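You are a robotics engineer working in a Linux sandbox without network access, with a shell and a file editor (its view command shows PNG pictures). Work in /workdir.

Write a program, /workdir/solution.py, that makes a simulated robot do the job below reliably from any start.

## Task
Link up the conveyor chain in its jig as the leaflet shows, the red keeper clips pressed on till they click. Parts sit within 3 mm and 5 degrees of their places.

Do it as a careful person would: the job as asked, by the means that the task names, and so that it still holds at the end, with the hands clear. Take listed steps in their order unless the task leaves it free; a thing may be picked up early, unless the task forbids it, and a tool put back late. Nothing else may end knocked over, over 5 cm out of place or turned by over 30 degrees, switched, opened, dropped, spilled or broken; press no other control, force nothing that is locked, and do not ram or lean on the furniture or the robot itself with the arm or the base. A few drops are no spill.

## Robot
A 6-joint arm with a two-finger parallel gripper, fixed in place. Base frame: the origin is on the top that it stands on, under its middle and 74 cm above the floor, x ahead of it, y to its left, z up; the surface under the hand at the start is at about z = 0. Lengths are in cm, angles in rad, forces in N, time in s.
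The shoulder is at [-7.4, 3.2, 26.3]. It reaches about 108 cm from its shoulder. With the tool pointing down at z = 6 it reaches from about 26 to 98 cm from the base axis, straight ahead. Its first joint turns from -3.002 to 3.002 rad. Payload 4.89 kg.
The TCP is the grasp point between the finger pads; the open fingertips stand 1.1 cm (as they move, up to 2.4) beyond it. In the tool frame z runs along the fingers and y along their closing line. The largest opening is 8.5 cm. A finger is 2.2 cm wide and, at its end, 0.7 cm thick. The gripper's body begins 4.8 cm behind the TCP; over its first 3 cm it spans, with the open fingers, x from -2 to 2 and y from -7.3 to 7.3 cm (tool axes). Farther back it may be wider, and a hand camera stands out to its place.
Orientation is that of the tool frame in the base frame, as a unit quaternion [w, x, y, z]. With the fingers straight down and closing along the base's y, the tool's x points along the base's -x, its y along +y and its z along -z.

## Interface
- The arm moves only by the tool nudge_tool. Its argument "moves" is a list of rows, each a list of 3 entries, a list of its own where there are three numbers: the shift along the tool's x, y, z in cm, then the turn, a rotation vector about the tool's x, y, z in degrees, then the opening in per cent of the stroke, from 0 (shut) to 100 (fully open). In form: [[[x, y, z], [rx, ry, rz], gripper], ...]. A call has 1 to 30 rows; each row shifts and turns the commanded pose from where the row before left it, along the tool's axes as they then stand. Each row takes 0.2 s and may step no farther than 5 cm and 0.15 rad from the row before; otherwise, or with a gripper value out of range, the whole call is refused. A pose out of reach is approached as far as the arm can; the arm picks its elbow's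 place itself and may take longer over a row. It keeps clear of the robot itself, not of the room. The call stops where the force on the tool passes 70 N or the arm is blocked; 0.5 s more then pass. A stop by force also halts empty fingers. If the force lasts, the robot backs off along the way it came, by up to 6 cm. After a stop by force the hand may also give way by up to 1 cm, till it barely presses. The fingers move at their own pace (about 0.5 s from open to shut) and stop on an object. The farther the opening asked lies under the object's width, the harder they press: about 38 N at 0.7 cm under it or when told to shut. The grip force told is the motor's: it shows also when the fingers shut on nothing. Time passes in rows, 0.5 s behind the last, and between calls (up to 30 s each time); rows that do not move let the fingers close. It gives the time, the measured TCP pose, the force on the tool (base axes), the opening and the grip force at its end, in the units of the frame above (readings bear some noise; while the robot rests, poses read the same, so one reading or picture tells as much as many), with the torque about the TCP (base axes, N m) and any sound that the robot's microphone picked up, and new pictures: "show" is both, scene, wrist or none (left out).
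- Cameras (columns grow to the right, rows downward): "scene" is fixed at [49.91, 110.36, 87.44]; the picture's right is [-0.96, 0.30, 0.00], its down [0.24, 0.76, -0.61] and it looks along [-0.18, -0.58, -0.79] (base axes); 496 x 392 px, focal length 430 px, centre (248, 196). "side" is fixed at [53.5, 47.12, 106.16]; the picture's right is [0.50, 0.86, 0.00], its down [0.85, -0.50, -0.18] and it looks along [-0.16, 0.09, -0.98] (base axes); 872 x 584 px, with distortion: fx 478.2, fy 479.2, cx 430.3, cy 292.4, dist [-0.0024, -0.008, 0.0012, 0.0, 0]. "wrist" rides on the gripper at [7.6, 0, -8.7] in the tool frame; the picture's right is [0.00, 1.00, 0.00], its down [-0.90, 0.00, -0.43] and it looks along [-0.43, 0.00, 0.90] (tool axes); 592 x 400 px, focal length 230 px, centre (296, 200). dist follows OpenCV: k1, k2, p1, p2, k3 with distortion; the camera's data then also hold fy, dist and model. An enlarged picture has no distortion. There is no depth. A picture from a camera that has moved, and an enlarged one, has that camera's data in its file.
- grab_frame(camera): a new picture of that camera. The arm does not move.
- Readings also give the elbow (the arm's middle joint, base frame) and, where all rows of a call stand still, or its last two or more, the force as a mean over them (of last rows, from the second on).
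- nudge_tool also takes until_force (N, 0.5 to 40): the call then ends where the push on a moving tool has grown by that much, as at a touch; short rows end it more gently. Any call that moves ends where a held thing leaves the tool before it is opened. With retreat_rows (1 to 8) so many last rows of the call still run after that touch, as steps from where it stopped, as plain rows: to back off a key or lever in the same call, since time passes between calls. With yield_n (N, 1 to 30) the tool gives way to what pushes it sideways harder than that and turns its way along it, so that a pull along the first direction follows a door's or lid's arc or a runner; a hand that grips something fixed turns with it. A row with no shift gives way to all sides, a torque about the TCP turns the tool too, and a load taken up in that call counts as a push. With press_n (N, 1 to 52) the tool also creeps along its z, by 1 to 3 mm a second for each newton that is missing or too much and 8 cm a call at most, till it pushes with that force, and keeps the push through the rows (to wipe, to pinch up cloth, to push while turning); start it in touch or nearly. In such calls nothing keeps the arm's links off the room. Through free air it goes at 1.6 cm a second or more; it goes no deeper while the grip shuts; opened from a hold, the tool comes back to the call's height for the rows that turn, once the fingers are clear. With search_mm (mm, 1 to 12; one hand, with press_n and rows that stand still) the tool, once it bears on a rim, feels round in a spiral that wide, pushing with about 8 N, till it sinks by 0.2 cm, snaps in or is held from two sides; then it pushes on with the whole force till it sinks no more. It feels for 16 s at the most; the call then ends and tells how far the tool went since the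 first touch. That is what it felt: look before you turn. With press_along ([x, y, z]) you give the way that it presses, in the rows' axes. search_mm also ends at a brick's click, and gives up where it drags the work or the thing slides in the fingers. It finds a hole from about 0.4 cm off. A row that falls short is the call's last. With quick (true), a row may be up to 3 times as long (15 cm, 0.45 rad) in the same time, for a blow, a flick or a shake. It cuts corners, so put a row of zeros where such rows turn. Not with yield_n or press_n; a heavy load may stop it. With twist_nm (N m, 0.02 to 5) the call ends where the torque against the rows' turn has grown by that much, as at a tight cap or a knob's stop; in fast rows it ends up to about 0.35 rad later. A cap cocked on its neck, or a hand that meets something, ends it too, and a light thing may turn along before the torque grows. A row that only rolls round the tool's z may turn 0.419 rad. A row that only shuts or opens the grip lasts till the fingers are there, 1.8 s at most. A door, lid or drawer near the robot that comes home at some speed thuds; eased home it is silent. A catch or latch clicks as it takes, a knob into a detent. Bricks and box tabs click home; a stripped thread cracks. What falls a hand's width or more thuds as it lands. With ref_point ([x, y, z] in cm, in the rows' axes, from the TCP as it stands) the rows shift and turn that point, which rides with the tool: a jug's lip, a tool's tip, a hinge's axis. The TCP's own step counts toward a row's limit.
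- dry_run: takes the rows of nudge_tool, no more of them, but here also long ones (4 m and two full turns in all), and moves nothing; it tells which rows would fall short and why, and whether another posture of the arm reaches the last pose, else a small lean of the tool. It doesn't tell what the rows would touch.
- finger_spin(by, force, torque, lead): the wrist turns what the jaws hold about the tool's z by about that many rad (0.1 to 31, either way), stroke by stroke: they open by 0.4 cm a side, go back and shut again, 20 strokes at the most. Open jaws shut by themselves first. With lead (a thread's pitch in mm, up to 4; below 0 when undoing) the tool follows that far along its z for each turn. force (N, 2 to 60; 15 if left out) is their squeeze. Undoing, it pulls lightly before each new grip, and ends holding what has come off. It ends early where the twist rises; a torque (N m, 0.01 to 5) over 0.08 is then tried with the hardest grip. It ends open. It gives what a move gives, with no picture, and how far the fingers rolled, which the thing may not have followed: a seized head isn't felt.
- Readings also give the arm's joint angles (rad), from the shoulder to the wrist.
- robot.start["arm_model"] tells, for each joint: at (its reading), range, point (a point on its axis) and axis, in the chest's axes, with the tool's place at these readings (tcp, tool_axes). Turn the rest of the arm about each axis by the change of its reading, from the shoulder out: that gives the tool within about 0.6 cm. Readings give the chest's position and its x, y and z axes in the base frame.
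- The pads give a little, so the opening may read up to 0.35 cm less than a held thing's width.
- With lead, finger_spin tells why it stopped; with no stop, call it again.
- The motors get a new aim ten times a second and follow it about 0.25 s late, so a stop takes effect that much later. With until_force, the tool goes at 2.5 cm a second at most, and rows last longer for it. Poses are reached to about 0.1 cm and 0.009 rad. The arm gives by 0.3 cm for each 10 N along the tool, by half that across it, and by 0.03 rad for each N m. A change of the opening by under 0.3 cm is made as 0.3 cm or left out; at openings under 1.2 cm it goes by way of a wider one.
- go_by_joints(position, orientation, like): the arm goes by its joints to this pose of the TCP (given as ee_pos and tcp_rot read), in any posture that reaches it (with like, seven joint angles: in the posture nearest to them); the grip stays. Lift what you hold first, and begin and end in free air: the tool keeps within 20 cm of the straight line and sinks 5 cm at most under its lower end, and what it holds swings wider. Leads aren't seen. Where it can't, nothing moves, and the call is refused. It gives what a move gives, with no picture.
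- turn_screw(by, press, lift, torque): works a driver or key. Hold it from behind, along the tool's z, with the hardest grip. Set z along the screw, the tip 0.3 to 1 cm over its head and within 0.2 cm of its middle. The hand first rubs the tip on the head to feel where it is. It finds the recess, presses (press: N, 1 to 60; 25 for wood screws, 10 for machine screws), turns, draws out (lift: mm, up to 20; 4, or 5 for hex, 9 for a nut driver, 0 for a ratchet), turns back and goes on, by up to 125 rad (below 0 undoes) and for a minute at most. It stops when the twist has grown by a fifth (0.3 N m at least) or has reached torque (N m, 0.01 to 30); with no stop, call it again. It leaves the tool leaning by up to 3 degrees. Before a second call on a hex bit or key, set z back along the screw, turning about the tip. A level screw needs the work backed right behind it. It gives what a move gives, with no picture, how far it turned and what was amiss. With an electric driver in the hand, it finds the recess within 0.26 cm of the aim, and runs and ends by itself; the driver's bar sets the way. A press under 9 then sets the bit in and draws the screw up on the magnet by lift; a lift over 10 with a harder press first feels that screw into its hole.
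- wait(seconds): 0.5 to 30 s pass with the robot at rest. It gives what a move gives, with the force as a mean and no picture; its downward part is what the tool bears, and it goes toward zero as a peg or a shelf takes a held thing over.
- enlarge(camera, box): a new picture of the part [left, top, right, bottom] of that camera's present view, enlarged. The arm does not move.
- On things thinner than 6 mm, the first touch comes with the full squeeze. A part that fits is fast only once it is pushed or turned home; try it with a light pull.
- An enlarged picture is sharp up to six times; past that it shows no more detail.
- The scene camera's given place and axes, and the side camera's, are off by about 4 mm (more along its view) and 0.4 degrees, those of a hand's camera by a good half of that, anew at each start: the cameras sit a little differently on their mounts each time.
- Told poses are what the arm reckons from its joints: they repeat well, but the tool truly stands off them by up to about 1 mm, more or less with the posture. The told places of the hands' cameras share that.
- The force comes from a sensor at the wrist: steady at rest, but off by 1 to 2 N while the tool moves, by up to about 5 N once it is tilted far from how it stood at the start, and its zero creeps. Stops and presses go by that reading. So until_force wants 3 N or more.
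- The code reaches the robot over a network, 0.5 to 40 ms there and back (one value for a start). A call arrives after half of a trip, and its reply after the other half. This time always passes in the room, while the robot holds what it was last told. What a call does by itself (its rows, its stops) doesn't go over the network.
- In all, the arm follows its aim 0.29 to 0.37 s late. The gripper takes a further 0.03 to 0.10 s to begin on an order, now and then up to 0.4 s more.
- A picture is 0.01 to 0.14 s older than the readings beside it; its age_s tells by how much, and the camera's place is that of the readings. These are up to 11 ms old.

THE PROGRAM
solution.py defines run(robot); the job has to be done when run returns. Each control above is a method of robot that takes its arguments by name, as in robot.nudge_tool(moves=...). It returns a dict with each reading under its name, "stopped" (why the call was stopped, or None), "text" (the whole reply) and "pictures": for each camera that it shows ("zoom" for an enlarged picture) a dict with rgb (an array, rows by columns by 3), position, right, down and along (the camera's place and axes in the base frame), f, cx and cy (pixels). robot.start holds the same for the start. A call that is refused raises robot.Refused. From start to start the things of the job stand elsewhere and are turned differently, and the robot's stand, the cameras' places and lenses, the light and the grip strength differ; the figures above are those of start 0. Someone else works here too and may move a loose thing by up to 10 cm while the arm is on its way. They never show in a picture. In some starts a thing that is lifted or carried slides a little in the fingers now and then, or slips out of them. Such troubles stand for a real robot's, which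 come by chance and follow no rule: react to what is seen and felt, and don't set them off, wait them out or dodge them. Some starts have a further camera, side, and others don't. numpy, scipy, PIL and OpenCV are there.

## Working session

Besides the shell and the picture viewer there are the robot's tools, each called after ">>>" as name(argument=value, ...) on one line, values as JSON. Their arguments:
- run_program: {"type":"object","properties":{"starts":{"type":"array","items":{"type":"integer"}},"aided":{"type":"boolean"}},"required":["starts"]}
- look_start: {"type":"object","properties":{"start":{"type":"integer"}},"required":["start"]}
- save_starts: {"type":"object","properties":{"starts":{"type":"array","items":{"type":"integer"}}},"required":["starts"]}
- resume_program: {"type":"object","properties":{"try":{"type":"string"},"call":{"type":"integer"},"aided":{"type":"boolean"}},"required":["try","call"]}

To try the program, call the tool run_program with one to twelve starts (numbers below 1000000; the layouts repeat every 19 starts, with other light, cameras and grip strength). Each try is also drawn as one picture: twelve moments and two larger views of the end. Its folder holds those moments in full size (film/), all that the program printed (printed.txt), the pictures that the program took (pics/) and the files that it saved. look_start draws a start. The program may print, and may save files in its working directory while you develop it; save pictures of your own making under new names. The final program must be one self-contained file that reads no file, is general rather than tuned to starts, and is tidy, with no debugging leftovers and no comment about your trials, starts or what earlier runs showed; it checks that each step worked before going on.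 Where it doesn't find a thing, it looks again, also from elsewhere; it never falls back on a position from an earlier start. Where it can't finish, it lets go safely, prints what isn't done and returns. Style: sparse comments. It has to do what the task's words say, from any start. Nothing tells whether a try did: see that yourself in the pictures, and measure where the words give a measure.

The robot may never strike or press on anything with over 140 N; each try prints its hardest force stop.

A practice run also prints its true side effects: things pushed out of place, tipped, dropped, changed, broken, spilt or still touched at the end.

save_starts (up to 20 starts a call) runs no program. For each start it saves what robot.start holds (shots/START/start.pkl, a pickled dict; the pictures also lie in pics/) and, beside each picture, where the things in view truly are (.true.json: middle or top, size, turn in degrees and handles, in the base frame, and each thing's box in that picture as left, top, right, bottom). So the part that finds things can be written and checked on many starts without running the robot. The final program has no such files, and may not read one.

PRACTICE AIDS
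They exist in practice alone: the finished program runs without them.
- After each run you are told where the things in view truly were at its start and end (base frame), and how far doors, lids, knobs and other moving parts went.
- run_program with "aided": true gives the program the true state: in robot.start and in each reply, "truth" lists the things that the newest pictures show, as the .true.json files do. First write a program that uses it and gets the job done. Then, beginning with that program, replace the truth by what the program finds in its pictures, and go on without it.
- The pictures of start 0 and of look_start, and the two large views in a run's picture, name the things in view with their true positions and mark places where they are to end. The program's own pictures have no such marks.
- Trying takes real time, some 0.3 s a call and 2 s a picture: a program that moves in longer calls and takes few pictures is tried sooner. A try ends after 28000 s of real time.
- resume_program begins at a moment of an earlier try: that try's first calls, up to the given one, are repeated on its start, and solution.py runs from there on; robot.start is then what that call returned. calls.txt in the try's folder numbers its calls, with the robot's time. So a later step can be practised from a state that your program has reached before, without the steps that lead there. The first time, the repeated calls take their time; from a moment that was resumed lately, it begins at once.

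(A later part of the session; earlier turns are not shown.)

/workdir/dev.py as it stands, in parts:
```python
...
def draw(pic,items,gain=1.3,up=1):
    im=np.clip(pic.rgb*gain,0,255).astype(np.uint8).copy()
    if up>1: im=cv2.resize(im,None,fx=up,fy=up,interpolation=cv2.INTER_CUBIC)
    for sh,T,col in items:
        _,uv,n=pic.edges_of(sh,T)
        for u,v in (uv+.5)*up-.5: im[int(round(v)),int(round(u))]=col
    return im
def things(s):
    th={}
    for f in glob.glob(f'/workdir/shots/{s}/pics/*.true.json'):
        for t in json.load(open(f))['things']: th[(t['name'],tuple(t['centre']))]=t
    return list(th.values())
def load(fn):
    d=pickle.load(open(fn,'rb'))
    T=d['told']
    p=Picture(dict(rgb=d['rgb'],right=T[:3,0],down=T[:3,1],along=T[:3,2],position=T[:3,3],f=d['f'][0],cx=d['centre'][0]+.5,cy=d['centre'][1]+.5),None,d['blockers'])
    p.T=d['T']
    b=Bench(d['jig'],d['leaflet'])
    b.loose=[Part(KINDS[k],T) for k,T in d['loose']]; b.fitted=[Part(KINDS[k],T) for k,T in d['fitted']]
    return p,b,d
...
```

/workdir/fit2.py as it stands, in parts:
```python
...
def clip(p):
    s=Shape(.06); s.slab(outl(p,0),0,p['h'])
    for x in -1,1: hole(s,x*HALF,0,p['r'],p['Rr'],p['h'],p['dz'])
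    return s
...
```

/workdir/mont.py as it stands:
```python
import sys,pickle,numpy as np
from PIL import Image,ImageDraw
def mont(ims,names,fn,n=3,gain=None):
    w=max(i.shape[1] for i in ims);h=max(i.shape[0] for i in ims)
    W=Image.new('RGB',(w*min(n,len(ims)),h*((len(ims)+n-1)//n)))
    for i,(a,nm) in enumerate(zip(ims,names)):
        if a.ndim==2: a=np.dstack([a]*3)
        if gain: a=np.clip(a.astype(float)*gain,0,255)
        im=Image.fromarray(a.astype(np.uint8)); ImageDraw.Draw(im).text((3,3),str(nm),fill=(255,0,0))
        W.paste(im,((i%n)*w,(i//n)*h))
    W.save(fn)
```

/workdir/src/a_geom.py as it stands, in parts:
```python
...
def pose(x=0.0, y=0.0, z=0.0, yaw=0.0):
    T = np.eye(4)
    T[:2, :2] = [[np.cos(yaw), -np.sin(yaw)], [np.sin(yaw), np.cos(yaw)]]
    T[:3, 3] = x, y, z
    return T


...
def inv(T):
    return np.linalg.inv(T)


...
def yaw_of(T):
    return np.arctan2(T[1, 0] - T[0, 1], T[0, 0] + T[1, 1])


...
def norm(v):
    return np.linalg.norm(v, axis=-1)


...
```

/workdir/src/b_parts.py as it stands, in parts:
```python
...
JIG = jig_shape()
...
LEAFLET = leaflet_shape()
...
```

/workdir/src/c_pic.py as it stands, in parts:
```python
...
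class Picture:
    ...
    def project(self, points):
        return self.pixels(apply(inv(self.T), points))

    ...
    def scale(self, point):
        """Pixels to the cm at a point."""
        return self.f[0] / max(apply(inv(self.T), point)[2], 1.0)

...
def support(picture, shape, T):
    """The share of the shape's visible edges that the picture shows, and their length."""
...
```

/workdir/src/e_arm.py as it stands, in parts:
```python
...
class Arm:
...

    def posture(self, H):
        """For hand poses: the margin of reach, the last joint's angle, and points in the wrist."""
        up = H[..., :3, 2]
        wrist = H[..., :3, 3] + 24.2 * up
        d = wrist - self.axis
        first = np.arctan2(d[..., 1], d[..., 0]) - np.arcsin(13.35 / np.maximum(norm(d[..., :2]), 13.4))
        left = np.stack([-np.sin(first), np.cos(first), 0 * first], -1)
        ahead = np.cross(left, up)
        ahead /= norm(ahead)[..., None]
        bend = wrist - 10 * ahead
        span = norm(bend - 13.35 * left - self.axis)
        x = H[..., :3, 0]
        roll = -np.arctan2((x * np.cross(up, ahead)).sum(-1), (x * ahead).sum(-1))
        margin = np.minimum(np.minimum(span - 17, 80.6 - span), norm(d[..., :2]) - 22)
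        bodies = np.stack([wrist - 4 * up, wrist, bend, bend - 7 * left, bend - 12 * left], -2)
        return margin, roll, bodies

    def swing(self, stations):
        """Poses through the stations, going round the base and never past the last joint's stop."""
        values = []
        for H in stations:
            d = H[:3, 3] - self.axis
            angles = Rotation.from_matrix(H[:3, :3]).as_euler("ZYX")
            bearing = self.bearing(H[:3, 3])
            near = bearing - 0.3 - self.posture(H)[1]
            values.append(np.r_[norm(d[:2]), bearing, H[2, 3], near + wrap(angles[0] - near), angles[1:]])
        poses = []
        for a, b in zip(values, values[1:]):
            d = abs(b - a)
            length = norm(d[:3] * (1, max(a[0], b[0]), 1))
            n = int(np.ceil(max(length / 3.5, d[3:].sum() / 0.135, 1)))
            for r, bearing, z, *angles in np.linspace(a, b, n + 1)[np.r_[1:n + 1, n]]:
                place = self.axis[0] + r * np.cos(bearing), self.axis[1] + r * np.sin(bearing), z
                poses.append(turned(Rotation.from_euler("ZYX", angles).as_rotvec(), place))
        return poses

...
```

```bash
cd /workdir; for s in 32 34 44; do echo == $s; tail -8 runs/016_start$s/log.txt | cut -c1-260; tail -5 runs/016_start$s/printed.txt | cut -c1-300; ls runs/016_start$s; done; cat dev.py; cat show.sh; cat exp3.py
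```

```text
== 32
[  6|  18]    picture 4 cal
[  7|  20]    picture 5 cal
[  8|  22]    picture 6 cal
[  8|  26] calibrated [ 55.098 -17.49   -0.101] -0.231 [ 0.064 -0.117 -0.2  ] [ 0.048 -0.005 -0.069] [0.81, 0.85, 0.76, 0.82, 0.86, 0.83]
[ 10|  32]    picture 7 survey
[ 11|  59]    picture 8 survey
[ 12|  72]    picture 9 survey
[ 13| 184]    call 17 {} t 90.9 hand [ 36.31 -16.64  28.96] F [ 0.3  0.1 -0.2] w 0.0 stopped in row 16: the arm was blocked (upper arm on somethi {}
    self.travel(H)
    ~~~~~~~~~~~^^^
  File "solution.py", line 1102, in travel
    raise Stuck(stopped)
<run_path>.Stuck: stopped in row 16: the arm was blocked (upper arm on something outside); the commanded pose is now the measured one
calls.txt
film
film.png
log.txt
p001_cal.pkl
p002_cal.pkl
p003_cal.pkl
p004_cal.pkl
p005_cal.pkl
p006_cal.pkl
p007_survey.pkl
p008_survey.pkl
p009_survey.pkl
pics
printed.txt
solution.py
== 34
[  5|  17]    picture 4 cal
[  6|  20]    picture 5 cal
[  7|  22]    picture 6 cal
[  7|  28] calibrated [ 54.981 -17.521  -0.01 ] 0.232 [-0.082  0.137 -0.305] [ 0.039  0.274 -0.059] [0.76, 0.8, 0.76, 0.78, 0.86, 0.82]
[  8|  33]    picture 7 survey
[  9|  78]    picture 8 survey
[ 10|  97]    picture 9 survey
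[ 12| 115]    call 3 {} t 65.6 hand [38.01  0.44 28.94] F [0.4 0.2 0.7] w 0.0 stopped in row 3: the arm was blocked (upper arm on somethin {}
    self.travel(H)
    ~~~~~~~~~~~^^^
  File "solution.py", line 1102, in travel
    raise Stuck(stopped)
<run_path>.Stuck: stopped in row 3: the arm was blocked (upper arm on something outside); the commanded pose is now the measured one
calls.txt
film
film.png
log.txt
p001_cal.pkl
p002_cal.pkl
p003_cal.pkl
p004_cal.pkl
p005_cal.pkl
p006_cal.pkl
p007_survey.pkl
p008_survey.pkl
p009_survey.pkl
pics
printed.txt
solution.py
== 44
[  4|  14]    picture 3 cal
[  5|  17]    picture 4 cal
[  6|  19]    picture 5 cal
[  7|  22]    picture 6 cal
[  7|  25] calibrated [ 55.013 -12.638  -0.027] -0.065 [-0.045  0.192  0.266] [ 0.216 -0.022  0.059] [0.78, 0.83, 0.72, 0.8, 0.85, 0.82]
[  9|  33]    picture 7 survey
[ 10| 126]    picture 8 survey
[ 11| 167]    call 25 {} t 82.2 hand [ 30.12 -15.85  28.78] F [ 0.3 -0.3 -1.1] w 0.0 stopped in row 24: the arm was blocked; the commanded pose i {}
    self.travel(H)
    ~~~~~~~~~~~^^^
  File "solution.py", line 1102, in travel
    raise Stuck(stopped)
<run_path>.Stuck: stopped in row 24: the arm was blocked; the commanded pose is now the measured one
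calls.txt
film
film.png
log.txt
p001_cal.pkl
p002_cal.pkl
p003_cal.pkl
p004_cal.pkl
p005_cal.pkl
p006_cal.pkl
p007_survey.pkl
p008_survey.pkl
pics
printed.txt
solution.py
import glob,pickle,json,sys,time
for f in sorted(glob.glob('/workdir/src/[a-z]_*.py')): exec(compile(open(f).read(),f,'exec'))
from mont import mont
np.set_printoptions(precision=3,suppress=True,linewidth=200)
def draw(pic,items,gain=1.3,up=1):
    im=np.clip(pic.rgb*gain,0,255).astype(np.uint8).copy()
    if up>1: im=cv2.resize(im,None,fx=up,fy=up,interpolation=cv2.INTER_CUBIC)
    for sh,T,col in items:
        _,uv,n=pic.edges_of(sh,T)
        for u,v in (uv+.5)*up-.5: im[int(round(v)),int(round(u))]=col
    return im
def things(s):
    th={}
    for f in glob.glob(f'/workdir/shots/{s}/pics/*.true.json'):
        for t in json.load(open(f))['things']: th[(t['name'],tuple(t['centre']))]=t
    return list(th.values())
def load(fn):
    d=pickle.load(open(fn,'rb'))
    T=d['told']
    p=Picture(dict(rgb=d['rgb'],right=T[:3,0],down=T[:3,1],along=T[:3,2],position=T[:3,3],f=d['f'][0],cx=d['centre'][0]+.5,cy=d['centre'][1]+.5),None,d['blockers'])
    p.T=d['T']
    b=Bench(d['jig'],d['leaflet'])
    b.loose=[Part(KINDS[k],T) for k,T in d['loose']]; b.fitted=[Part(KINDS[k],T) for k,T in d['fitted']]
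    return p,b,d
NAMES={'black roller link':'roller link','yellow vee carrier':'vee carrier','red keeper clip':'keeper clip'}
def truth(s):
    return [(NAMES.get(t['name'],t['name']),np.array(t['centre']),np.radians(t['yaw'])) for t in things(s%19) if t['name']!='leaflet']
#!/bin/bash
grep -v "picture\|^stopped in" $1/log.txt | sed 's/stopped in row \([0-9]*\): the force.*aske\?/STOP\1/; s/np.float64//g; s/\[\[1.0.*//; s/1.5707963267948966/90/; s/ {}$//' | cut -c1-${2:-190}
def _work(self):
    arm = self.arm
    self.find_jig(); arm.set_opening(0); self.calibrate(); self.survey()
    b = self.bench
    rng = np.random.default_rng()
    stage = int(rng.choice([1, 2, 2, 3, 4, 6, 7, 8, 9, 9, 10, 11, 12]))
    for step in STEPS[:stage]:
        dbg("=====", step.kind.name, step.pitches)
        self.carry_out(step)
    later = STEPS[stage:]
    chosen = [later[0]]
    for colours_ in ("steel",), ("black",), ("yellow",), ("red",), ("red",):
        c = [s for s in later if s.kind.colour in colours_ and s not in chosen and (s.kind.colour != later[0].kind.colour or s.kind is CLIP)]
        if c: chosen.append(c[0])
    chosen = chosen[:3]
    names = {'black roller link': 'roller link', 'yellow vee carrier': 'vee carrier', 'red keeper clip': 'keeper clip'}
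    for step, x in zip(chosen, rng.permutation([-11, 0, 11])):
        b.missing = lambda kind: False
        grasp = self.approach(step); self.pick(grasp)
        target = apply(b.jig, (x + rng.uniform(-2, 2), rng.uniform(-4, 4), 0))
        for _ in range(50):
            T = pose(*target[:2], 6.8, rng.uniform(0, 6.28)) @ turned(np.r_[rng.normal(0, .15, 2), 0]) @ pose(*-step.kind.shape.middle[:2])
            H = T @ inv(self.held.T)
            if self.go_to_any([H]): break
        arm.set_opening(self.held_width + 1.5); self.held = None
        arm.follow([arm.aim] * 3)
        self.rise()
        update = b.update; b.update = lambda *a: None
        list(islice(self.explore(target, 10, 26), 2))
        b.update = update
        truth = self.robot.grab_frame(camera="scene")["truth"] + self.robot.grab_frame(camera="side")["truth"] if "side" in self.robot.start["pictures"] else []
        truth = truth + self.robot.grab_frame(camera="wrist")["truth"]
        known = [p.centre for p in b.fitted + b.loose]
        c = [t for t in truth if names.get(t["name"], t["name"]) == step.kind.name and min(norm(np.array(known) - t["centre"])) > 0.8]
        if not c: dbg("DROP no truth", step.kind.name); continue
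        t = min(c, key=lambda t: norm(np.array(t["centre"]) - target))
        self.close_views(np.array(t["centre"]) + rng.normal(0, 1, 3) * (1, 1, .5))
        dbg("DROP", step.kind.name, "stage", stage, "last picture", _n[0], "jig", apply(inv(b.jig), t["centre"]).round(1), {k: t[k] for k in ("centre", "yaw", "tilt", "foot_top_z")})
        _pickle.dump(dict(t, kind=KINDS.index(step.kind), last=_n[0]), open(f"drop{_n[0]:03d}.pkl", "wb"))
Fitter.work = _work
```

```bash
cd /workdir; python - <<'E'
import pickle
s=pickle.load(open('shots/0/start.pkl','rb')) if __import__('os').path.exists('shots/0/start.pkl') else None
import glob
print(glob.glob('shots/*'))
s=pickle.load(open(sorted(glob.glob('shots/*/start.pkl'))[0],'rb'))
for k,v in s.items():
    if k not in('pictures','text'): print(k,v)
E
tail -3 runs/016_start44/calls.txt | cut -c1-1500
```

```text
['shots/3', 'shots/8', 'shots/5', 'shots/17', 'shots/9', 'shots/2', 'shots/11', 'shots/13', 'shots/6', 'shots/14', 'shots/7', 'shots/0', 'shots/10', 'shots/18', 'shots/15', 'shots/12', 'shots/16', 'shots/4', 'shots/1']
stopped None
time 0.0
ee_pos [7.42, 64.26, 26.25]
tcp_rot [0.0, 0.001, 1.0, 0.0]
wrist_force [0.0, 0.0, 0.0]
ft_torque [0.0, 0.0, 0.0]
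width 8.52
grasp_force 0.1
joint angles [1.339, 0.401, 0.0, 1.56, 1.963, 1.571, 1.34]
elbow [9.11, 16.3, 65.4]
chest position [0.01, 0.01, 26.31]
chest axes [[1.0, -0.0002, 0.0], [0.0002, 1.0, 0.0], [0.0, 0.0, 1.0]]
arm_model {'at': [1.33902, 0.40177, 0.0, 1.56032, 1.9628, 1.57097, 1.34006], 'range': [[-2.96706, 2.96706], [-1.65806, 1.95477], [0.0, 0.0], [0.03491, 2.86234], [-1.15192, 4.76475], [-2.96706, 2.96706], [-3.05433, 3.05433]], 'point': [[6.0, 0.0, 0.0], [-7.43, 3.17, 0.0], [-7.43, 3.17, 0.0], [9.14, 16.34, 39.12], [17.46, 51.6, 24.17], [5.1, 54.52, 24.17], [7.4, 64.26, 14.18]], 'axis': [[0.0, 0.0, 1.0], [-0.9733, 0.2297, 0.0], [0.0, 0.0, 0.0], [-0.9733, 0.2297, 0.0], [0.9733, -0.2297, 0.0], [-0.2297, -0.9733, -0.0007], [0.0003, 0.0007, -1.0]], 'slides': [False, False, False, False, False, False, False], 'tcp': [7.4, 64.27, -0.03], 'tool_axes': [[-1.0, 0.001, -0.0003], [0.001, 1.0, 0.0007], [0.0003, 0.0007, -1.0]]}
17 64.9 s nudge_tool
18 64.9 s enlarge
19 82.2 s nudge_tool
```

View /workdir/runs/016_start44/film.png

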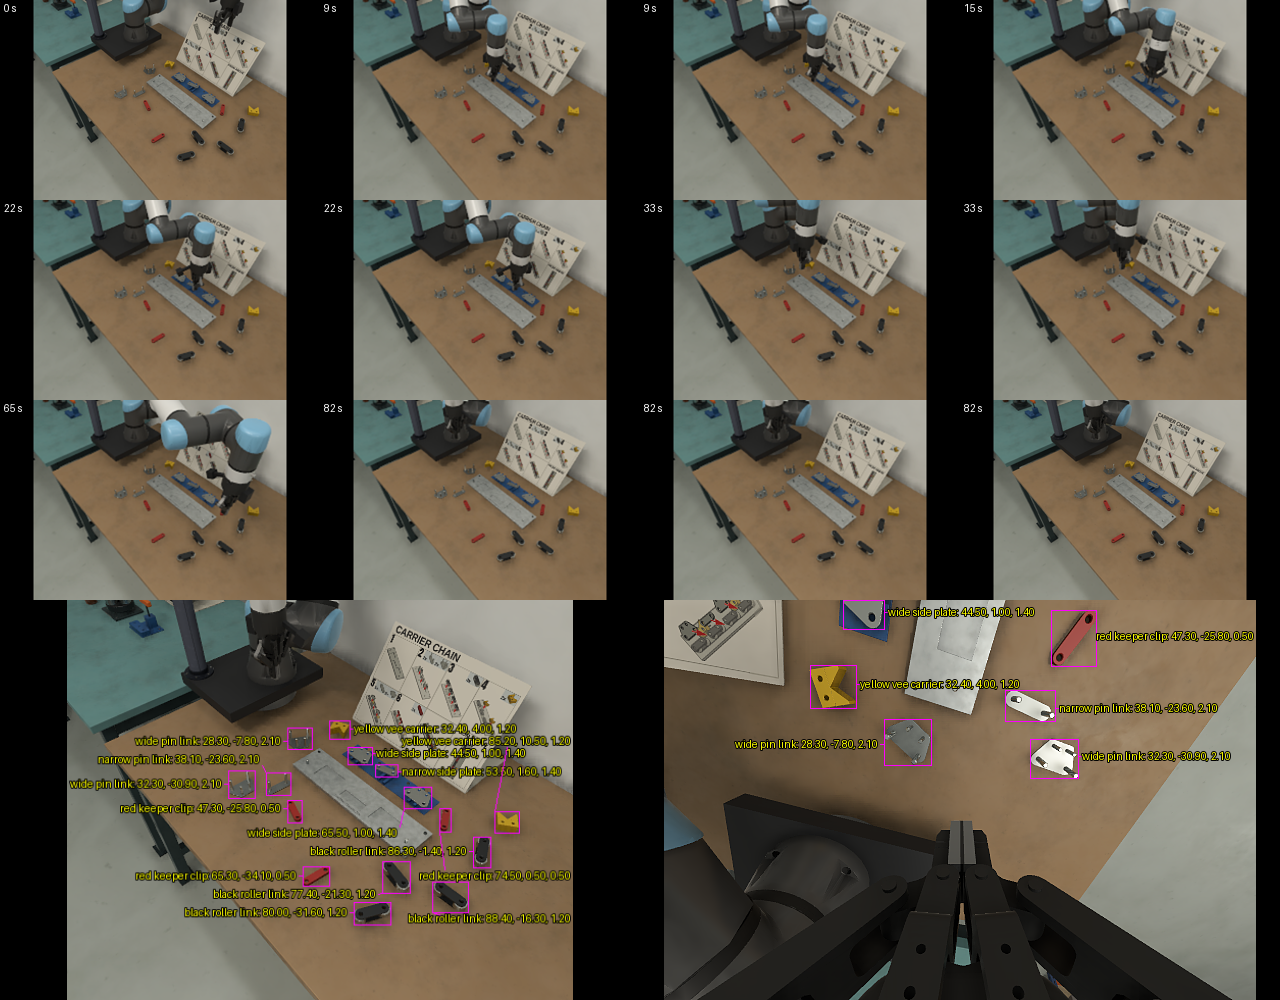

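```bash
cd /workdir; ls runs/016_start44/film runs/016_start32/film; cat runs/016_start32/printed.txt | tail -30 | cut -c1-200
```

```text
runs/016_start32/film:
00_0s.png
01_11s.png
02_11s.png
03_18s.png
04_24s.png
05_35s.png
06_35s.png
07_48s.png
08_56s.png
09_91s.png
10_91s.png
11_91s.png

runs/016_start44/film:
00_0s.png
01_9s.png
02_9s.png
03_15s.png
04_22s.png
05_22s.png
06_33s.png
07_33s.png
08_65s.png
09_82s.png
10_82s.png
11_82s.png
Traceback (most recent call last):
  File "solution.py", line 1473, in run
    Fitter(robot).work()
    ~~~~~~~~~~~~~~~~~~^^
  File "solution.py", line 1507, in _work
    self.find_jig(); arm.set_opening(0); self.calibrate(); self.survey()
                                                           ~~~~~~~~~~~^^
  File "solution.py", line 1176, in survey
    for _ in islice(self.explore(apply(self.bench.jig, (3, -4, 0)), 30, 38), 10):
             ~~~~~~^^^^^^^^^^^^^^^^^^^^^^^^^^^^^^^^^^^^^^^^^^^^^^^^^^^^^^^^^^^^^
  File "solution.py", line 1167, in explore
    if self.go_to_any([views[i]]):
       ~~~~~~~~~~~~~~^^^^^^^^^^^^
  File "solution.py", line 1115, in go_to_any
    self.travel(H)
    ~~~~~~~~~~~^^^
  File "solution.py", line 1102, in travel
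    raise Stuck(stopped)
<run_path>.Stuck: stopped in row 16: the arm was blocked (upper arm on something outside); the commanded pose is now the measured one
```

```bash
cd /workdir; cat > t23.py <<'E'
from dev import *
class R: start=pickle.load(open('shots/0/start.pkl','rb'))
arm=Arm(R)
def elbow(H):
    up=H[:3,2]; wrist=H[:3,3]+24.2*up; d=wrist-arm.axis
    first=np.arctan2(d[1],d[0])-np.arcsin(13.35/norm(d[:2]))
    left=np.array([-np.sin(first),np.cos(first),0]); ahead=np.cross(left,up); ahead/=norm(ahead)
    bend=wrist-10*ahead
    v=bend-13.35*left-arm.axis; span=norm(v); u=v/span
    a=(42.5**2-39.2**2+span**2)/(2*span); h=np.sqrt(42.5**2-a*a)
    return arm.axis+a*u+h*np.cross(u,left), left, first
print(arm.axis, elbow(arm.hand), R.start['elbow'])
for jig,h in (((55.098,-17.49),(36.31,-16.64,28.96)),((54.98,-17.52),(38.01,.44,28.94)),((55.01,-12.64),(30.12,-15.85,28.78))):
    e,l,f=elbow(pose(*h)); print(e,l,np.degrees(f),'jig y of elbow housing centre',(e+13.8*l)[1]-jig[1], 'outer',(e+20*l)[1]-jig[1],'shoulder',(arm.axis+13.8*l)[1]-jig[1])
for s in range(19):
    st=pickle.load(open(f'shots/{s}/start.pkl','rb'))
    lf=[t for t in things(s) if t['name']=='leaflet']
    print(s,st['ee_pos'],st['elbow'],st['joint angles'][0],[ (t['centre'],t['yaw']) for t in lf][:1])
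E
python t23.py
```

```text
[ 6.01  0.01 26.31] (array([ 9.822, 16.202, 65.419]), array([-0.973,  0.229,  0.   ]), np.float64(1.3395984283515818)) [9.11, 16.3, 65.4]
[-3.413 11.857 66.023] [0.783 0.622 0.   ] -51.503308419643375 jig y of elbow housing centre 37.93754653334706 outer 41.796857096074405 shoulder 26.09007834929634
[-10.81    7.458  64.623] [0.405 0.914 0.   ] -23.884909596095383 jig y of elbow housing centre 37.596335779374186 outer 43.2653716766544 shoulder 30.148176674591443
[-4.92  19.642 62.384] [0.874 0.486 0.   ] -60.89245483681681 jig y of elbow housing centre 38.99513608652727 outer 42.01112882364389 shoulder 19.363016092291833
0 [7.42, 64.26, 26.25] [9.11, 16.3, 65.4] 1.339 [([-11.0, 54.6, 13.3], 89.0)]
1 [38.52, -49.26, 29.54] [10.4, -9.8, 67.41] -1.216 []
2 [47.27, -17.79, 29.01] [4.12, 2.59, 68.7] -0.709 [([63.4, 17.2, 13.3], -1.0)]
3 [33.67, 33.32, 43.29] [-1.09, -3.7, 68.1] 0.564 [([29.0, 51.1, 13.3], 45.0)]
4 [44.45, -14.56, 31.29] [0.11, 5.8, 67.99] -0.693 []
5 [0.23, 64.65, 35.15] [7.11, 14.9, 66.11] 1.452 [([-10.7, 55.5, 13.3], 92.0)]
6 [30.79, -37.6, 33.17] [5.4, 4.61, 68.6] -1.29 []
7 [-0.68, 47.38, 35.33] [5.01, -2.09, 68.82] 1.428 [([-9.9, 55.0, 13.3], 90.0)]
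8 [60.46, -17.65, 32.64] [13.29, -3.61, 67.99] -0.55 [([80.7, 2.8, 13.3], -47.0)]
9 [30.86, -45.47, 28.96] [7.6, -3.69, 68.6] -1.332 []
10 [41.33, 34.99, 30.1] [6.9, 1.3, 68.8] 0.508 []
11 [41.05, -41.95, 31.88] [9.1, -4.89, 68.39] -1.122 [([54.3, -56.9, 13.3], -177.0)]
12 [52.78, 16.32, 32.81] [6.3, 0.71, 68.81] 0.061 [([51.2, 18.6, 13.3], -1.0)]
13 [37.94, -34.74, 28.61] [6.42, 0.81, 68.79] -1.115 []
14 [18.94, -38.96, 33.29] [6.8, 9.02, 67.79] -1.581 []
15 [50.04, -6.04, 30.66] [2.4, 2.5, 68.6] -0.443 [([58.3, 13.8, 13.3], 3.0)]
16 [58.13, -7.74, 26.39] [11.8, -1.7, 68.39] -0.405 []
17 [-7.46, 56.51, 29.39] [5.29, 9.9, 67.59] 1.573 [([-20.3, 49.8, 13.3], 91.0)]
18 [38.54, -19.86, 30.38] [-0.5, 9.41, 67.2] -0.908 []
```

```bash
cd /workdir; python -c "
from PIL import Image
a=[Image.open(f) for f in ('runs/016_start32/film/11_91s.png','runs/016_start44/film/11_82s.png')]
print(a[0].size)
im=Image.new('RGB',(a[0].width*2,a[0].height)); im.paste(a[0],(0,0)); im.paste(a[1],(a[0].width,0)); im.save('tmp/a.png')"; ls runs/016_start32/pics | head; ls runs/016_start34/film
```

```text
(640, 400)
000_scene.json
000_scene.png
000_side.json
000_side.png
000_wrist.json
000_wrist.png
005_zoom.json
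005_zoom.png
007_zoom.json
007_zoom.png
00_0s.png
01_9s.png
02_9s.png
03_15s.png
04_22s.png
05_29s.png
06_29s.png
07_45s.png
08_53s.png
09_64s.png
10_64s.png
11_66s.png
```

```bash
cd /workdir; python - <<'E'
import re
p='src/e_arm.py'; s=open(p).read()
old=s[s.index("    def posture(self, H):"):s.index("    def swing(self, stations):")]
new='''    def posture(self, H):
        """For hand poses: the margin of reach, the last joint's angle, and points within the arm."""
        up = H[..., :3, 2]
        wrist = H[..., :3, 3] + 24.2 * up
        d = wrist - self.axis
        first = np.arctan2(d[..., 1], d[..., 0]) - np.arcsin(13.35 / np.maximum(norm(d[..., :2]), 13.4))
        left = np.stack([-np.sin(first), np.cos(first), 0 * first], -1)
        ahead = np.cross(left, up)
        ahead /= norm(ahead)[..., None]
        bend = wrist - 10 * ahead
        reach = bend - 13.35 * left - self.axis
        span = norm(reach)[..., None]
        along = np.minimum((42.5 ** 2 - 39.2 ** 2 + span ** 2) / (2 * span), 42.5)
        elbow = self.axis + (along * reach + np.sqrt(42.5 ** 2 - along ** 2) * np.cross(reach, left)) / span
        x = H[..., :3, 0]
        roll = -np.arctan2((x * np.cross(up, ahead)).sum(-1), (x * ahead).sum(-1))
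        margin = np.minimum(np.minimum(span - 17, 80.6 - span)[..., 0], norm(d[..., :2]) - 22)
        bodies = [wrist - 4 * up, wrist, bend, bend - 7 * left, bend - 12 * left,
                  (elbow + self.axis + reach) / 2, elbow - left, elbow + 8 * left, elbow + 17 * left]
        return margin, roll, np.stack(bodies, -2)

'''
s=s.replace(old,new); open(p,'w').write(s)
E
./show.sh runs/016_start37 200 | tail -30; ls runs/016_start37; tail -25 runs/016_start37/printed.txt | cut -c1-200
```

```text
[  7|  26] calibrated [ 27.495 -54.866  -0.035] -90.13 [ 0.168  0.06  -0.652] [ 0.378 -0.132  0.158] [0.61, 0.69, 0.71, 0.73, 0.62, 0.64]
[ 11| 142] survey 18 [('keeper clip', [15.7, -60.9]), ('keeper clip', [19.9, -47.3]), ('roller link', [16.6, -70.3]), ('narrow pin link', [8.4, -41.8]), ('wide pin link', [8.4, -28.6]), ('vee carrier'
[ 11| 142] ===== narrow pin link 0
[ 12| 155] pick narrow pin link [  8.219 -41.869   2.015] 49.448 [0.    0.    1.571 5.87  0.9   0.   ] cost 0.0 open 7.47 direct True lean 0.0
[ 14| 158]    call 20 {'until_force': 5} t 80.9 hand [  8.25 -41.93   3.29] F [0.4 0.9 0.1] w 7.43 
[ 15| 159]    call 5 {'until_force': 3.5} t 82.6 hand [  8.2  -41.86   2.83] F [-0.1  0.1 -0.1] w 7.43 
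[ 16| 160]   gripped 5.84 33.5 off [0.014 0.013 0.049] [0.0, -0.3, 0.8]
[ 17| 161]    call 6 {} t 85.9 hand [  8.23 -41.82   9.35] F [-0.4 -0.3 -0.6] w 4.83 stopped in row 6: the held thing left the tool; the commande
[ 17| 161] TROUBLE narrow pin link stopped in row 6: the held thing left the tool; the commanded pose is now the measured one hand [  8.23 -41.82   9.35] jig [-13.003 -19.295   9.385]
[ 18| 162] TROUBLE narrow pin link no narrow pin link found that can be picked up hand [  8.23 -41.82   9.84] jig [-13.003 -19.295   9.875]
calls.txt
film
film.png
log.txt
p001_cal.pkl
p002_cal.pkl
p003_cal.pkl
p004_cal.pkl
p005_cal.pkl
p006_cal.pkl
p007_survey.pkl
p008_survey.pkl
p009_survey.pkl
p010_survey.pkl
p011_pick.pkl
pics
printed.txt
solution.py
narrow pin link: stopped in row 6: the held thing left the tool; the commanded pose is now
narrow pin link: no narrow pin link found that can be picked up
Traceback (most recent call last):
  File "solution.py", line 1473, in run
    Fitter(robot).work()
    ~~~~~~~~~~~~~~~~~~^^
  File "solution.py", line 1513, in _work
    self.carry_out(step)
    ~~~~~~~~~~~~~~^^^^^^
  File "solution.py", line 1447, in carry_out
    grasp = self.approach(step)
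  File "solution.py", line 1270, in approach
    raise Stuck(f"no {step.kind.name} found that can be picked up")
<run_path>.Stuck: no narrow pin link found that can be picked up
```

```bash
cd /workdir; grep survey runs/016_start37/log.txt | tail -1; cat t17.py; for r in runs/016_*; do grep "] survey" $r/log.txt | cut -c1-22; done
```

```text
[ 11| 142] survey 18 [('keeper clip', [15.7, -60.9]), ('keeper clip', [19.9, -47.3]), ('roller link', [16.6, -70.3]), ('narrow pin link', [8.4, -41.8]), ('wide pin link', [8.4, -28.6]), ('vee carrier', [38.8, -20.8]), ('wide pin link', [22.2, -26.3]), ('wide side plate', [53.3, -71.6]), ('narrow side plate', [52.2, -65.9]), ('narrow pin link', [52.6, -49.9]), ('wide side plate', [41.7, -44.4]), ('keeper clip', [34.2, -84.3]), ('vee carrier', [48.1, -81.3]), ('roller link', [19.3, -84.2]), ('roller link', [23.2, -94.3]), ('roller link', [35.1, -95.7]), ('narrow side plate', [41.6, -55.5]), ('wide side plate', [40.9, -65.2])]
exec(open('dev.py').read())
ims=[];names=[]
for f in sys.argv[1:]:
    f=glob.glob(f'runs/{f.split(":")[0]}/p{int(f.split(":")[1]):03d}_*.pkl')[0]
    p,b,d=load(f)
    ims.append(draw(p,[(q.kind.shape,q.T,(0,255,0)) for q in b.loose])); names.append(f[5:])
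mont(ims,names,'tmp/a.png',2)
[ 10| 103] survey 15 [
[ 14| 158] survey 15 [
[ 12| 125] survey 15 [
[  9|  82] survey 15 [
[ 11| 142] survey 18 [
[ 13| 145] survey 15 [
[ 11| 138] survey 15 [
```

```bash
cd /workdir; python t17.py 016_start37:8 016_start37:9 016_start37:10 016_start37:11
```

```text
(no output)
```

View /workdir/tmp/a.png

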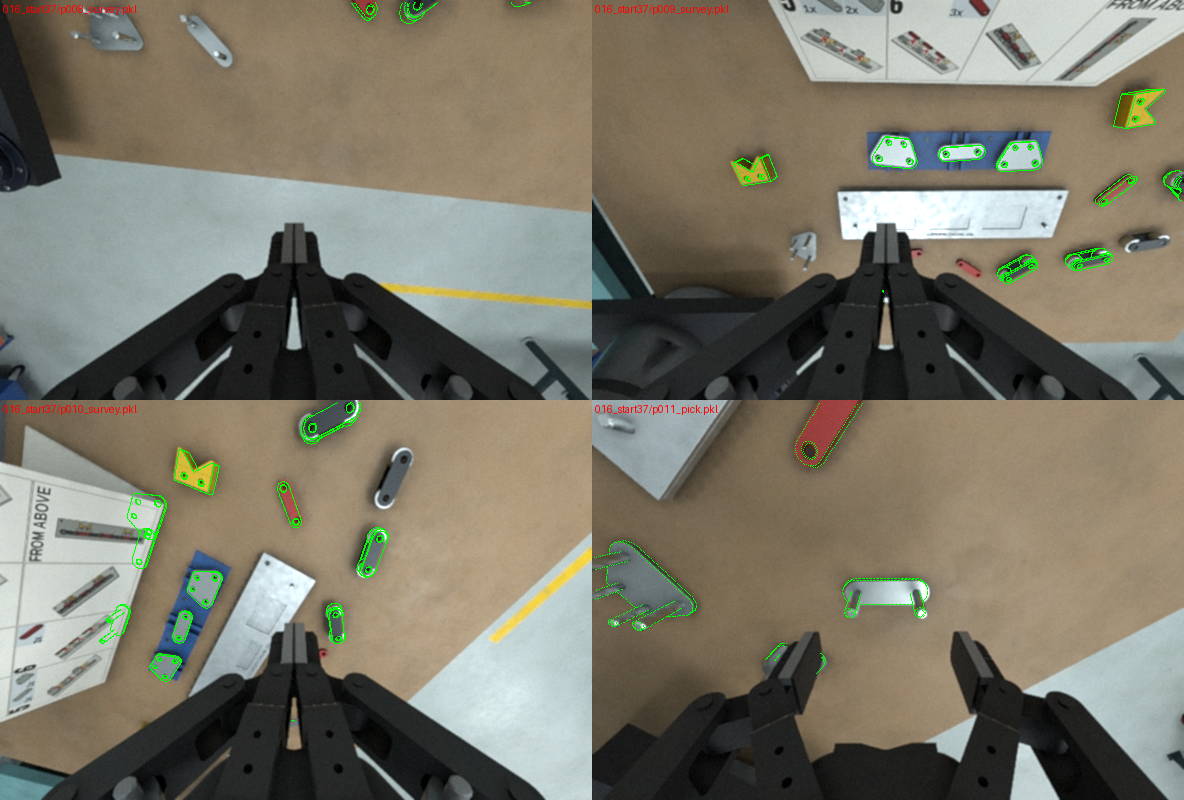

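```bash
cd /workdir; cat > t24.py <<'E'
exec(open('dev.py').read())
for r in sorted(glob.glob('runs/01[56]_*')):
    f=sorted(glob.glob(r+'/p*_survey.pkl'))
    if not f: continue
    p,b,d=load(f[0]); L=inv(b.jig)@b.leaflet
    s=int(r.split('start')[1])
    print(r,s%19,L[:2,3],round(np.degrees(yaw_of(L)),1),[round(support(load(g)[0],LEAFLET,b.leaflet)[0],2) for g in f[:5]])
r='runs/016_start37'
ims=[];names=[]
p,b,d=load(r+'/p009_survey.pkl')
from PIL import Image
for c in 'scene','side','wrist':
    j=json.load(open(f'{r}/pics/000_{c}.json')); j['rgb']=np.array(Image.open(f'{r}/pics/000_{c}.png').convert('RGB'))
    q=Picture(j); ims.append(cv2.resize(draw(q,[(LEAFLET,b.leaflet,(255,0,0)),(JIG,b.jig,(0,255,0))],up=2),(1184,800))); names.append(c)
ims.append(draw(p,[(LEAFLET,b.leaflet,(255,0,0))],up=2)); names.append('s')
mont([cv2.resize(i,(800,540),interpolation=cv2.INTER_AREA) for i in ims],names,'tmp/a.png',2)
E
python t24.py
```

```text
runs/015_start19 0 [-0.496 24.059] -0.2 [0.18, 0.0, 0.0, 0.0, 0.56]
runs/015_start20 1 [-0.139 22.732] -0.1 [0.73, 0.37, 0.56, 0.58, 0.63]
runs/015_start21 2 [ 7.837 20.28 ] -1.6 [0.02, 0.12, 0.03, 0.01, 0.14]
runs/015_start22 3 [ 2.394 24.453] -0.1 [0.13, 0.16, 0.0, 0.0, 0.06]
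runs/015_start23 4 [ 0.507 24.218] 0.8 [0.35, 0.02, 0.18, 0.23, 0.38]
runs/015_start24 5 [ 1.214 23.74 ] 2.1 [0.14, 0.0, 0.0, 0.0, 0.02]
runs/015_start25 6 [-3.662 23.652] 0.5 [0.4, 0.66, 0.0, 0.0, 0.19]
runs/015_start26 7 [ 0.238 23.399] 0.3 [0.02, 0.0, 0.0, 0.0, 0.15]
runs/015_start27 8 [-0.19  22.054] -1.3 [0.31, 0.39, 0.19, 0.29, 0.41]
runs/015_start28 9 [-2.019 18.136] 0.2 [0.09, 0.06, 0.06, 0.16, 0.12]
runs/015_start29 10 [-0.776 23.028] 1.9 [0.49, 0.0, 0.27, 0.22, 0.2]
runs/015_start30 11 [ 1.224 19.35 ] 3.1 [0.35, 0.68, 0.6, 0.45, 0.22]
runs/016_start31 12 [-3.727 21.36 ] -1.2 [0.41, 0.0, 0.61, 0.33, 0.75]
runs/016_start32 13 [ 9.949 23.296] 1.3 [0.0, 0.0, 0.3]
runs/016_start33 14 [-2.166 22.244] -0.3 [0.0, 0.0, 0.28, 0.0, 0.25]
runs/016_start34 15 [ 4.421 21.897] 2.5 [0.25, 0.0, 0.15]
runs/016_start35 16 [ 6.668 23.449] -0.7 [0.63, 0.0, 0.52, 0.0, 0.13]
runs/016_start36 17 [-5.39  24.289] 0.5 [0.35, 0.0, 0.47, 0.61, 0.76]
runs/016_start37 18 [-1.198 24.437] -0.7 [0.16, 0.0, 0.22, 0.05]
runs/016_start40 2 [ 8.434 19.712] -1.3 [0.3, 0.0, 0.54, 0.06, 0.46]
runs/016_start44 6 [-3.135 24.421] 0.8 [0.15, 0.2]
runs/016_start46 8 [-0.493 21.52 ] -1.7 [0.0, 0.0, 0.24, 0.34, 0.27]
```

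View /workdir/tmp/a.png

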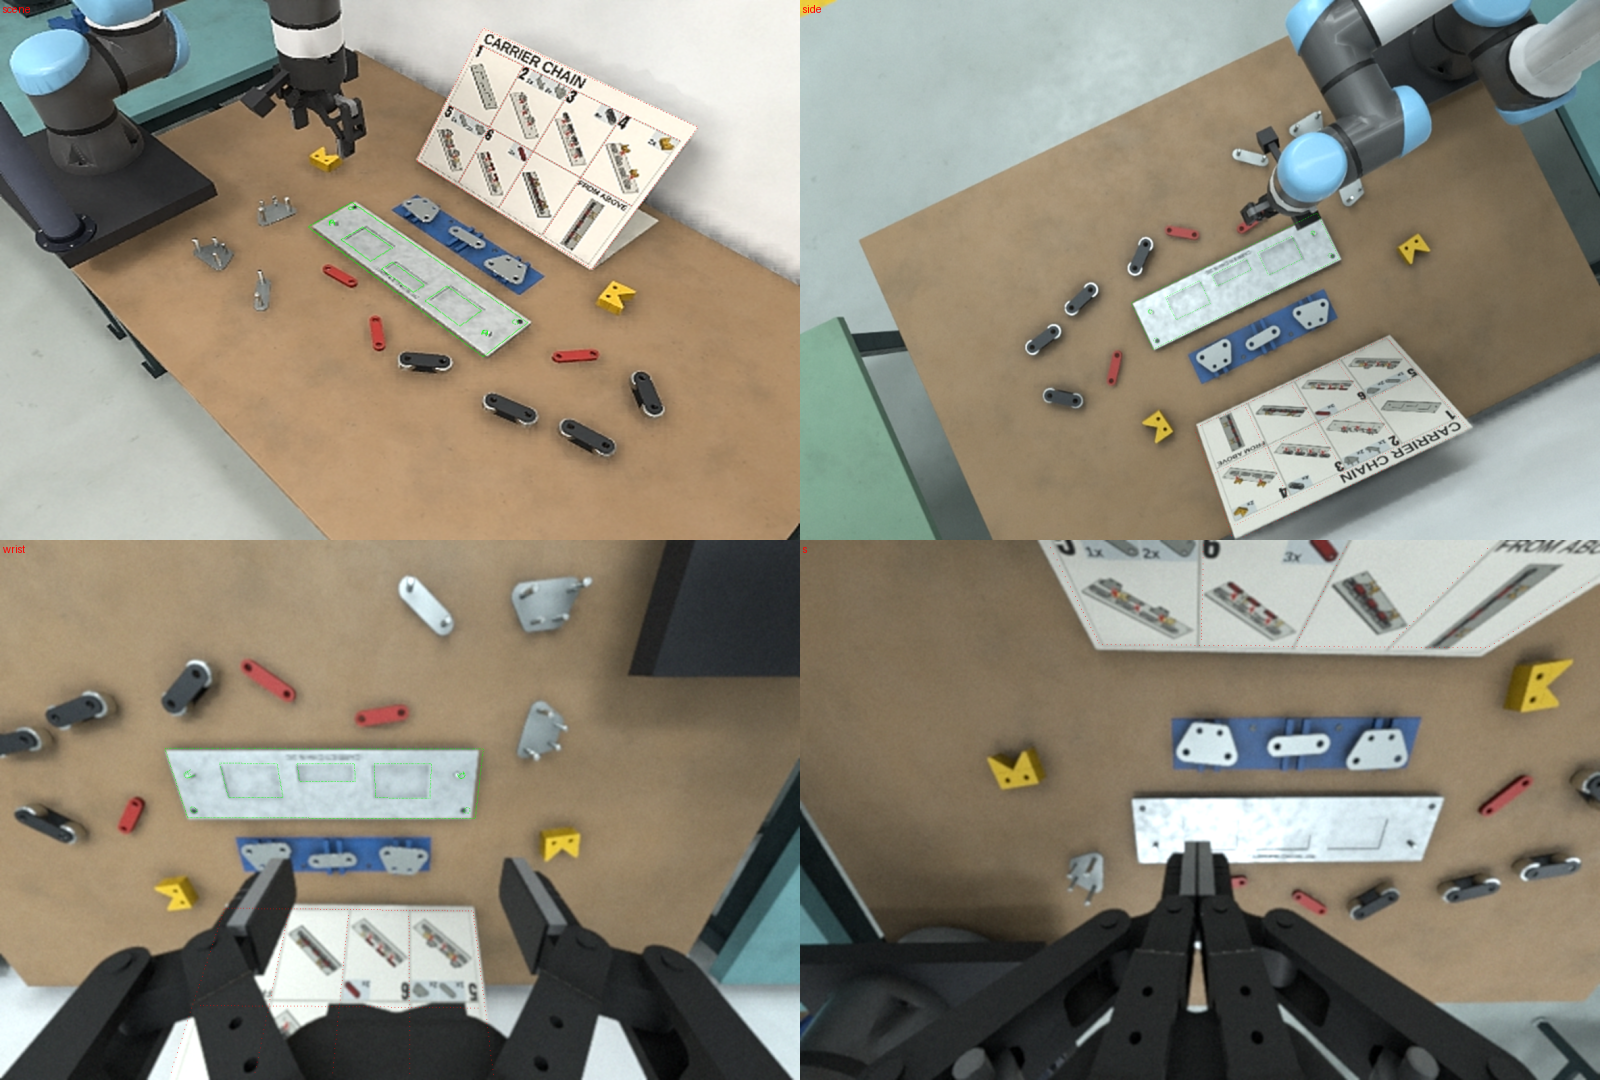

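```bash
cd /workdir; grep -h DROP runs/016_*/log.txt | cut -c1-230; grep -c . runs/016_start{31,33,35,36,40,46}/log.txt; ls runs/016_*/drop*; for t in t20 t21 t22; do echo "## $t"; head -30 $t.py; done
```

```text
[140| 343] DROP vee carrier stage 7 last picture 38 jig [13.7 -8.6  1.3] {'centre': [68.7, -21.1, 1.2], 'yaw': 72.0, 'tilt': 180, 'foot_top_z': [0.0, 2.4]}
[152| 366] DROP no truth narrow side plate
[168| 399] DROP keeper clip stage 7 last picture 47 jig [ 1.  -2.8  2.2] {'centre': [56.0, -15.3, 2.1], 'yaw': 112.0, 'tilt': 90, 'foot_top_z': [1.2, 3.0]}
[166| 475] DROP vee carrier stage 8 last picture 45 jig [10.8 -5.4  1.8] {'centre': [62.1, -30.8, 1.8], 'yaw': 150.0, 'tilt': 16, 'foot_top_z': [0.0, 3.7]}
[182| 511] DROP narrow side plate stage 8 last picture 51 jig [-10.2   0.2   3.6] {'centre': [51.2, -12.0, 3.6], 'yaw': 64.0, 'tilt': 15, 'foot_top_z': [2.4, 4.7]}
[199| 550] DROP keeper clip stage 8 last picture 57 jig [ 0.1 -5.3  0.5] {'centre': [54.6, -23.2, 0.5], 'yaw': -73.0, 'tilt': 0, 'foot_top_z': [0.0, 0.9]}
[ 73| 246] DROP wide pin link stage 2 last picture 26 jig [0.7 1.2 3.9] {'centre': [54.2, -28.7, 3.8], 'yaw': 113.0, 'tilt': 85, 'foot_top_z': [1.1, 6.4]}
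[ 89| 276] DROP roller link stage 2 last picture 32 jig [ 7.  -2.6  2.5] {'centre': [47.9, -24.9, 2.4], 'yaw': -67.0, 'tilt': 92, 'foot_top_z': [0.6, 4.3]}
[105| 305] DROP vee carrier stage 2 last picture 38 jig [-10.4  -2.    3.7] {'centre': [65.3, -25.5, 3.6], 'yaw': 99.0, 'tilt': 90, 'foot_top_z': [1.2, 6.0]}
[ 95| 269] DROP roller link stage 3 last picture 27 jig [-11.1  -7.4   1.2] {'centre': [20.0, 43.8, 1.2], 'yaw': -99.0, 'tilt': 180, 'foot_top_z': [0.0, 2.4]}
[111| 309] DROP narrow side plate stage 3 last picture 33 jig [-2.1  4.4  1.4] {'centre': [8.2, 52.8, 1.4], 'yaw': 119.0, 'tilt': 0, 'foot_top_z': [1.2, 1.6]}
[128| 344] DROP vee carrier stage 3 last picture 39 jig [11.2 -2.2  3.6] {'centre': [14.7, 66.1, 3.6], 'yaw': 33.0, 'tilt': 90, 'foot_top_z': [1.2, 6.0]}
[157| 450] DROP vee carrier stage 7 last picture 43 jig [5.1 8.6 1.9] {'centre': [60.2, -4.0, 1.9], 'yaw': 5.0, 'tilt': 158, 'foot_top_z': [0.0, 3.7]}
[173| 491] DROP narrow side plate stage 7 last picture 49 jig [-11.9   2.1   2.3] {'centre': [43.1, -10.4, 2.3], 'yaw': 179.0, 'tilt': 90, 'foot_top_z': [1.2, 3.5]}
[191| 531] DROP keeper clip stage 7 last picture 55 jig [11.1 -7.   0.5] {'centre': [66.1, -19.6, 0.5], 'yaw': 21.0, 'tilt': 180, 'foot_top_z': [0.0, 0.9]}
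[217| 616] DROP keeper clip stage 12 last picture 53 jig [-11.    3.9   4.4] {'centre': [53.3, -8.9, 4.3], 'yaw': -45.0, 'tilt': 22, 'foot_top_z': [3.6, 5.1]}
[233| 641] DROP keeper clip stage 12 last picture 59 jig [ 2.5 -5.7  0.6] {'centre': [56.1, -25.2, 0.5], 'yaw': -13.0, 'tilt': 0, 'foot_top_z': [0.0, 0.9]}
[249| 666] DROP keeper clip stage 12 last picture 65 jig [10.4 -6.9  0.6] {'centre': [60.8, -31.7, 0.5], 'yaw': -22.0, 'tilt': 0, 'foot_top_z': [0.0, 0.9]}
runs/016_start31/log.txt:148
runs/016_start33/log.txt:178
runs/016_start35/log.txt:89
runs/016_start36/log.txt:105
runs/016_start40/log.txt:168
runs/016_start46/log.txt:231
runs/016_start31/drop038.pkl
runs/016_start31/drop047.pkl
runs/016_start33/drop045.pkl
runs/016_start33/drop051.pkl
runs/016_start33/drop057.pkl
runs/016_start35/drop026.pkl
runs/016_start35/drop032.pkl
runs/016_start35/drop038.pkl
runs/016_start36/drop027.pkl
runs/016_start36/drop033.pkl
runs/016_start36/drop039.pkl
runs/016_start40/drop043.pkl
runs/016_start40/drop049.pkl
runs/016_start40/drop055.pkl
runs/016_start46/drop053.pkl
runs/016_start46/drop059.pkl
runs/016_start46/drop065.pkl
## t20
exec(open('dev.py').read())
for s in range(19):
    print(s,[(t['name'][:8],t['tilt'],t['foot_top_z']) for t in things(s) if t['name']!='leaflet' and (t['tilt'] or t['foot_top_z'][0] not in (0.0,1.2) or ('plate' in t['name'])!=(t['foot_top_z'][0]>1))],len(things(s)))
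## t21
exec(open('fake.py').read())
def dbg_picture(*a,**k): pass
def dbg_call(*a,**k): pass
for s in range(19):
    r=Fake(s); j=Fitter(r); j.find_jig(); j.arm.set_opening(0); t=time.time()
    tr=truth(s); c=np.array([x[1] for x in tr]); first=np.full(len(c),-1); n=[0]
    def look(*a):
        cam=j.arm.hand@j.arm.mount; ok=np.ones(len(c),bool)
        for d in (0,0,0),(3,0,0),(-3,0,0),(0,3,0),(0,-3,0):
            q=c+d; ok&=j.arm.lens.inside(j.arm.lens.pixels(apply(inv(cam),q)))&~hidden(q,cam[:3,3],moved(hand_solids(0),j.arm.hand))&(abs(q[:,:2]-cam[:2,3]).max(1)<42)
        n[0]+=1; first[(first<0)&ok]=n[0]
    j.arm.look=look; j.bench.update=lambda *a:0
    for _ in j.explore(apply(j.bench.jig,(3,-4,0)),30,38): pass
    print(s,n,first,r.rows,round(time.time()-t,1))
## t22
exec(open('fake.py').read())
for s in 21,25,27,28,24,26:
  tr=[t for t in things(s%19) if 'plate' in t['name']]
  print(s,[(t['name'][:4],t['centre'],t['tilt']) for t in tr])
  fs=sorted(glob.glob(f'runs/015_start{s}/p*survey.pkl'))[:6]+[f for f in sorted(glob.glob(f'runs/015_start{s}/p*pick.pkl')) if len(pickle.load(open(f,'rb'))['fitted']) in (9,10,11)]
  for f in fs:
    p,b,d=load(f); p=p.behind(b.fixtures()); out=[]
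    for x in RACK_SLOTS:
        slot=b.jig@pose(x,13,1.2)
        if p.inside(p.project(slot[:3,3]),10) and norm(slot[:2,3]-p.eye[:2])<(42 if 'survey' in f else 16):
            for q in b.plate_on_rails(p,slot):
                t=min(tr,key=lambda t:norm(q.centre-t['centre']))
                e=norm(q.centre-t['centre']); bad=e>.35 or abs(np.degrees(tilt_of(q.T))-t['tilt'])>3 or t['name']!=q.kind.name
                out.append(f"{'BAD ' if bad else ''}{q.kind.name[:4]} e{e:.2f} t{np.degrees(tilt_of(q.T)):.0f} d{q.detail:.0f}")
    if out: print('   ',f[-14:-4],out)
```

```bash
cd /workdir; cat > t25.py <<'E'
exec(open('dev.py').read())
ims=[];names=[]
for f in sorted(glob.glob('runs/016_*/drop*.pkl')):
    t=pickle.load(open(f,'rb')); r=f.rsplit('/',1)[0]
    if t['foot_top_z'][0]<0.05 and t['tilt'] in(0,180): continue
    for n in t['last']-2,t['last']:
        g=glob.glob(f'{r}/p{n:03d}_*.pkl')[0]
        p,b,d=load(g)
        u,v=p.project(np.array(t['centre'],float)).astype(int); s=int(6*p.scale(np.array(t['centre'],float)))
        im=np.pad(np.clip(p.rgb*1.2,0,255).astype(np.uint8),((400,400),(400,400),(0,0)))
        ims.append(cv2.resize(im[400+v-s:400+v+s,400+u-s:400+u+s],(260,260),interpolation=cv2.INTER_AREA)); names.append(f'{r[-2:]}:{n} {g[-9:-4]} t{t["tilt"]} {p.rgb.shape[1]}')
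mont(ims,names,'tmp/a.png',6)
print(t)
E
python t25.py
```

```text
{'name': 'red keeper clip', 'centre': [60.8, -31.7, 0.5], 'size': [6.9, 1.8, 0.9], 'yaw': -22.0, 'tilt': 0, 'foot_top_z': [0.0, 0.9], 'kind': 6, 'last': 65}
```

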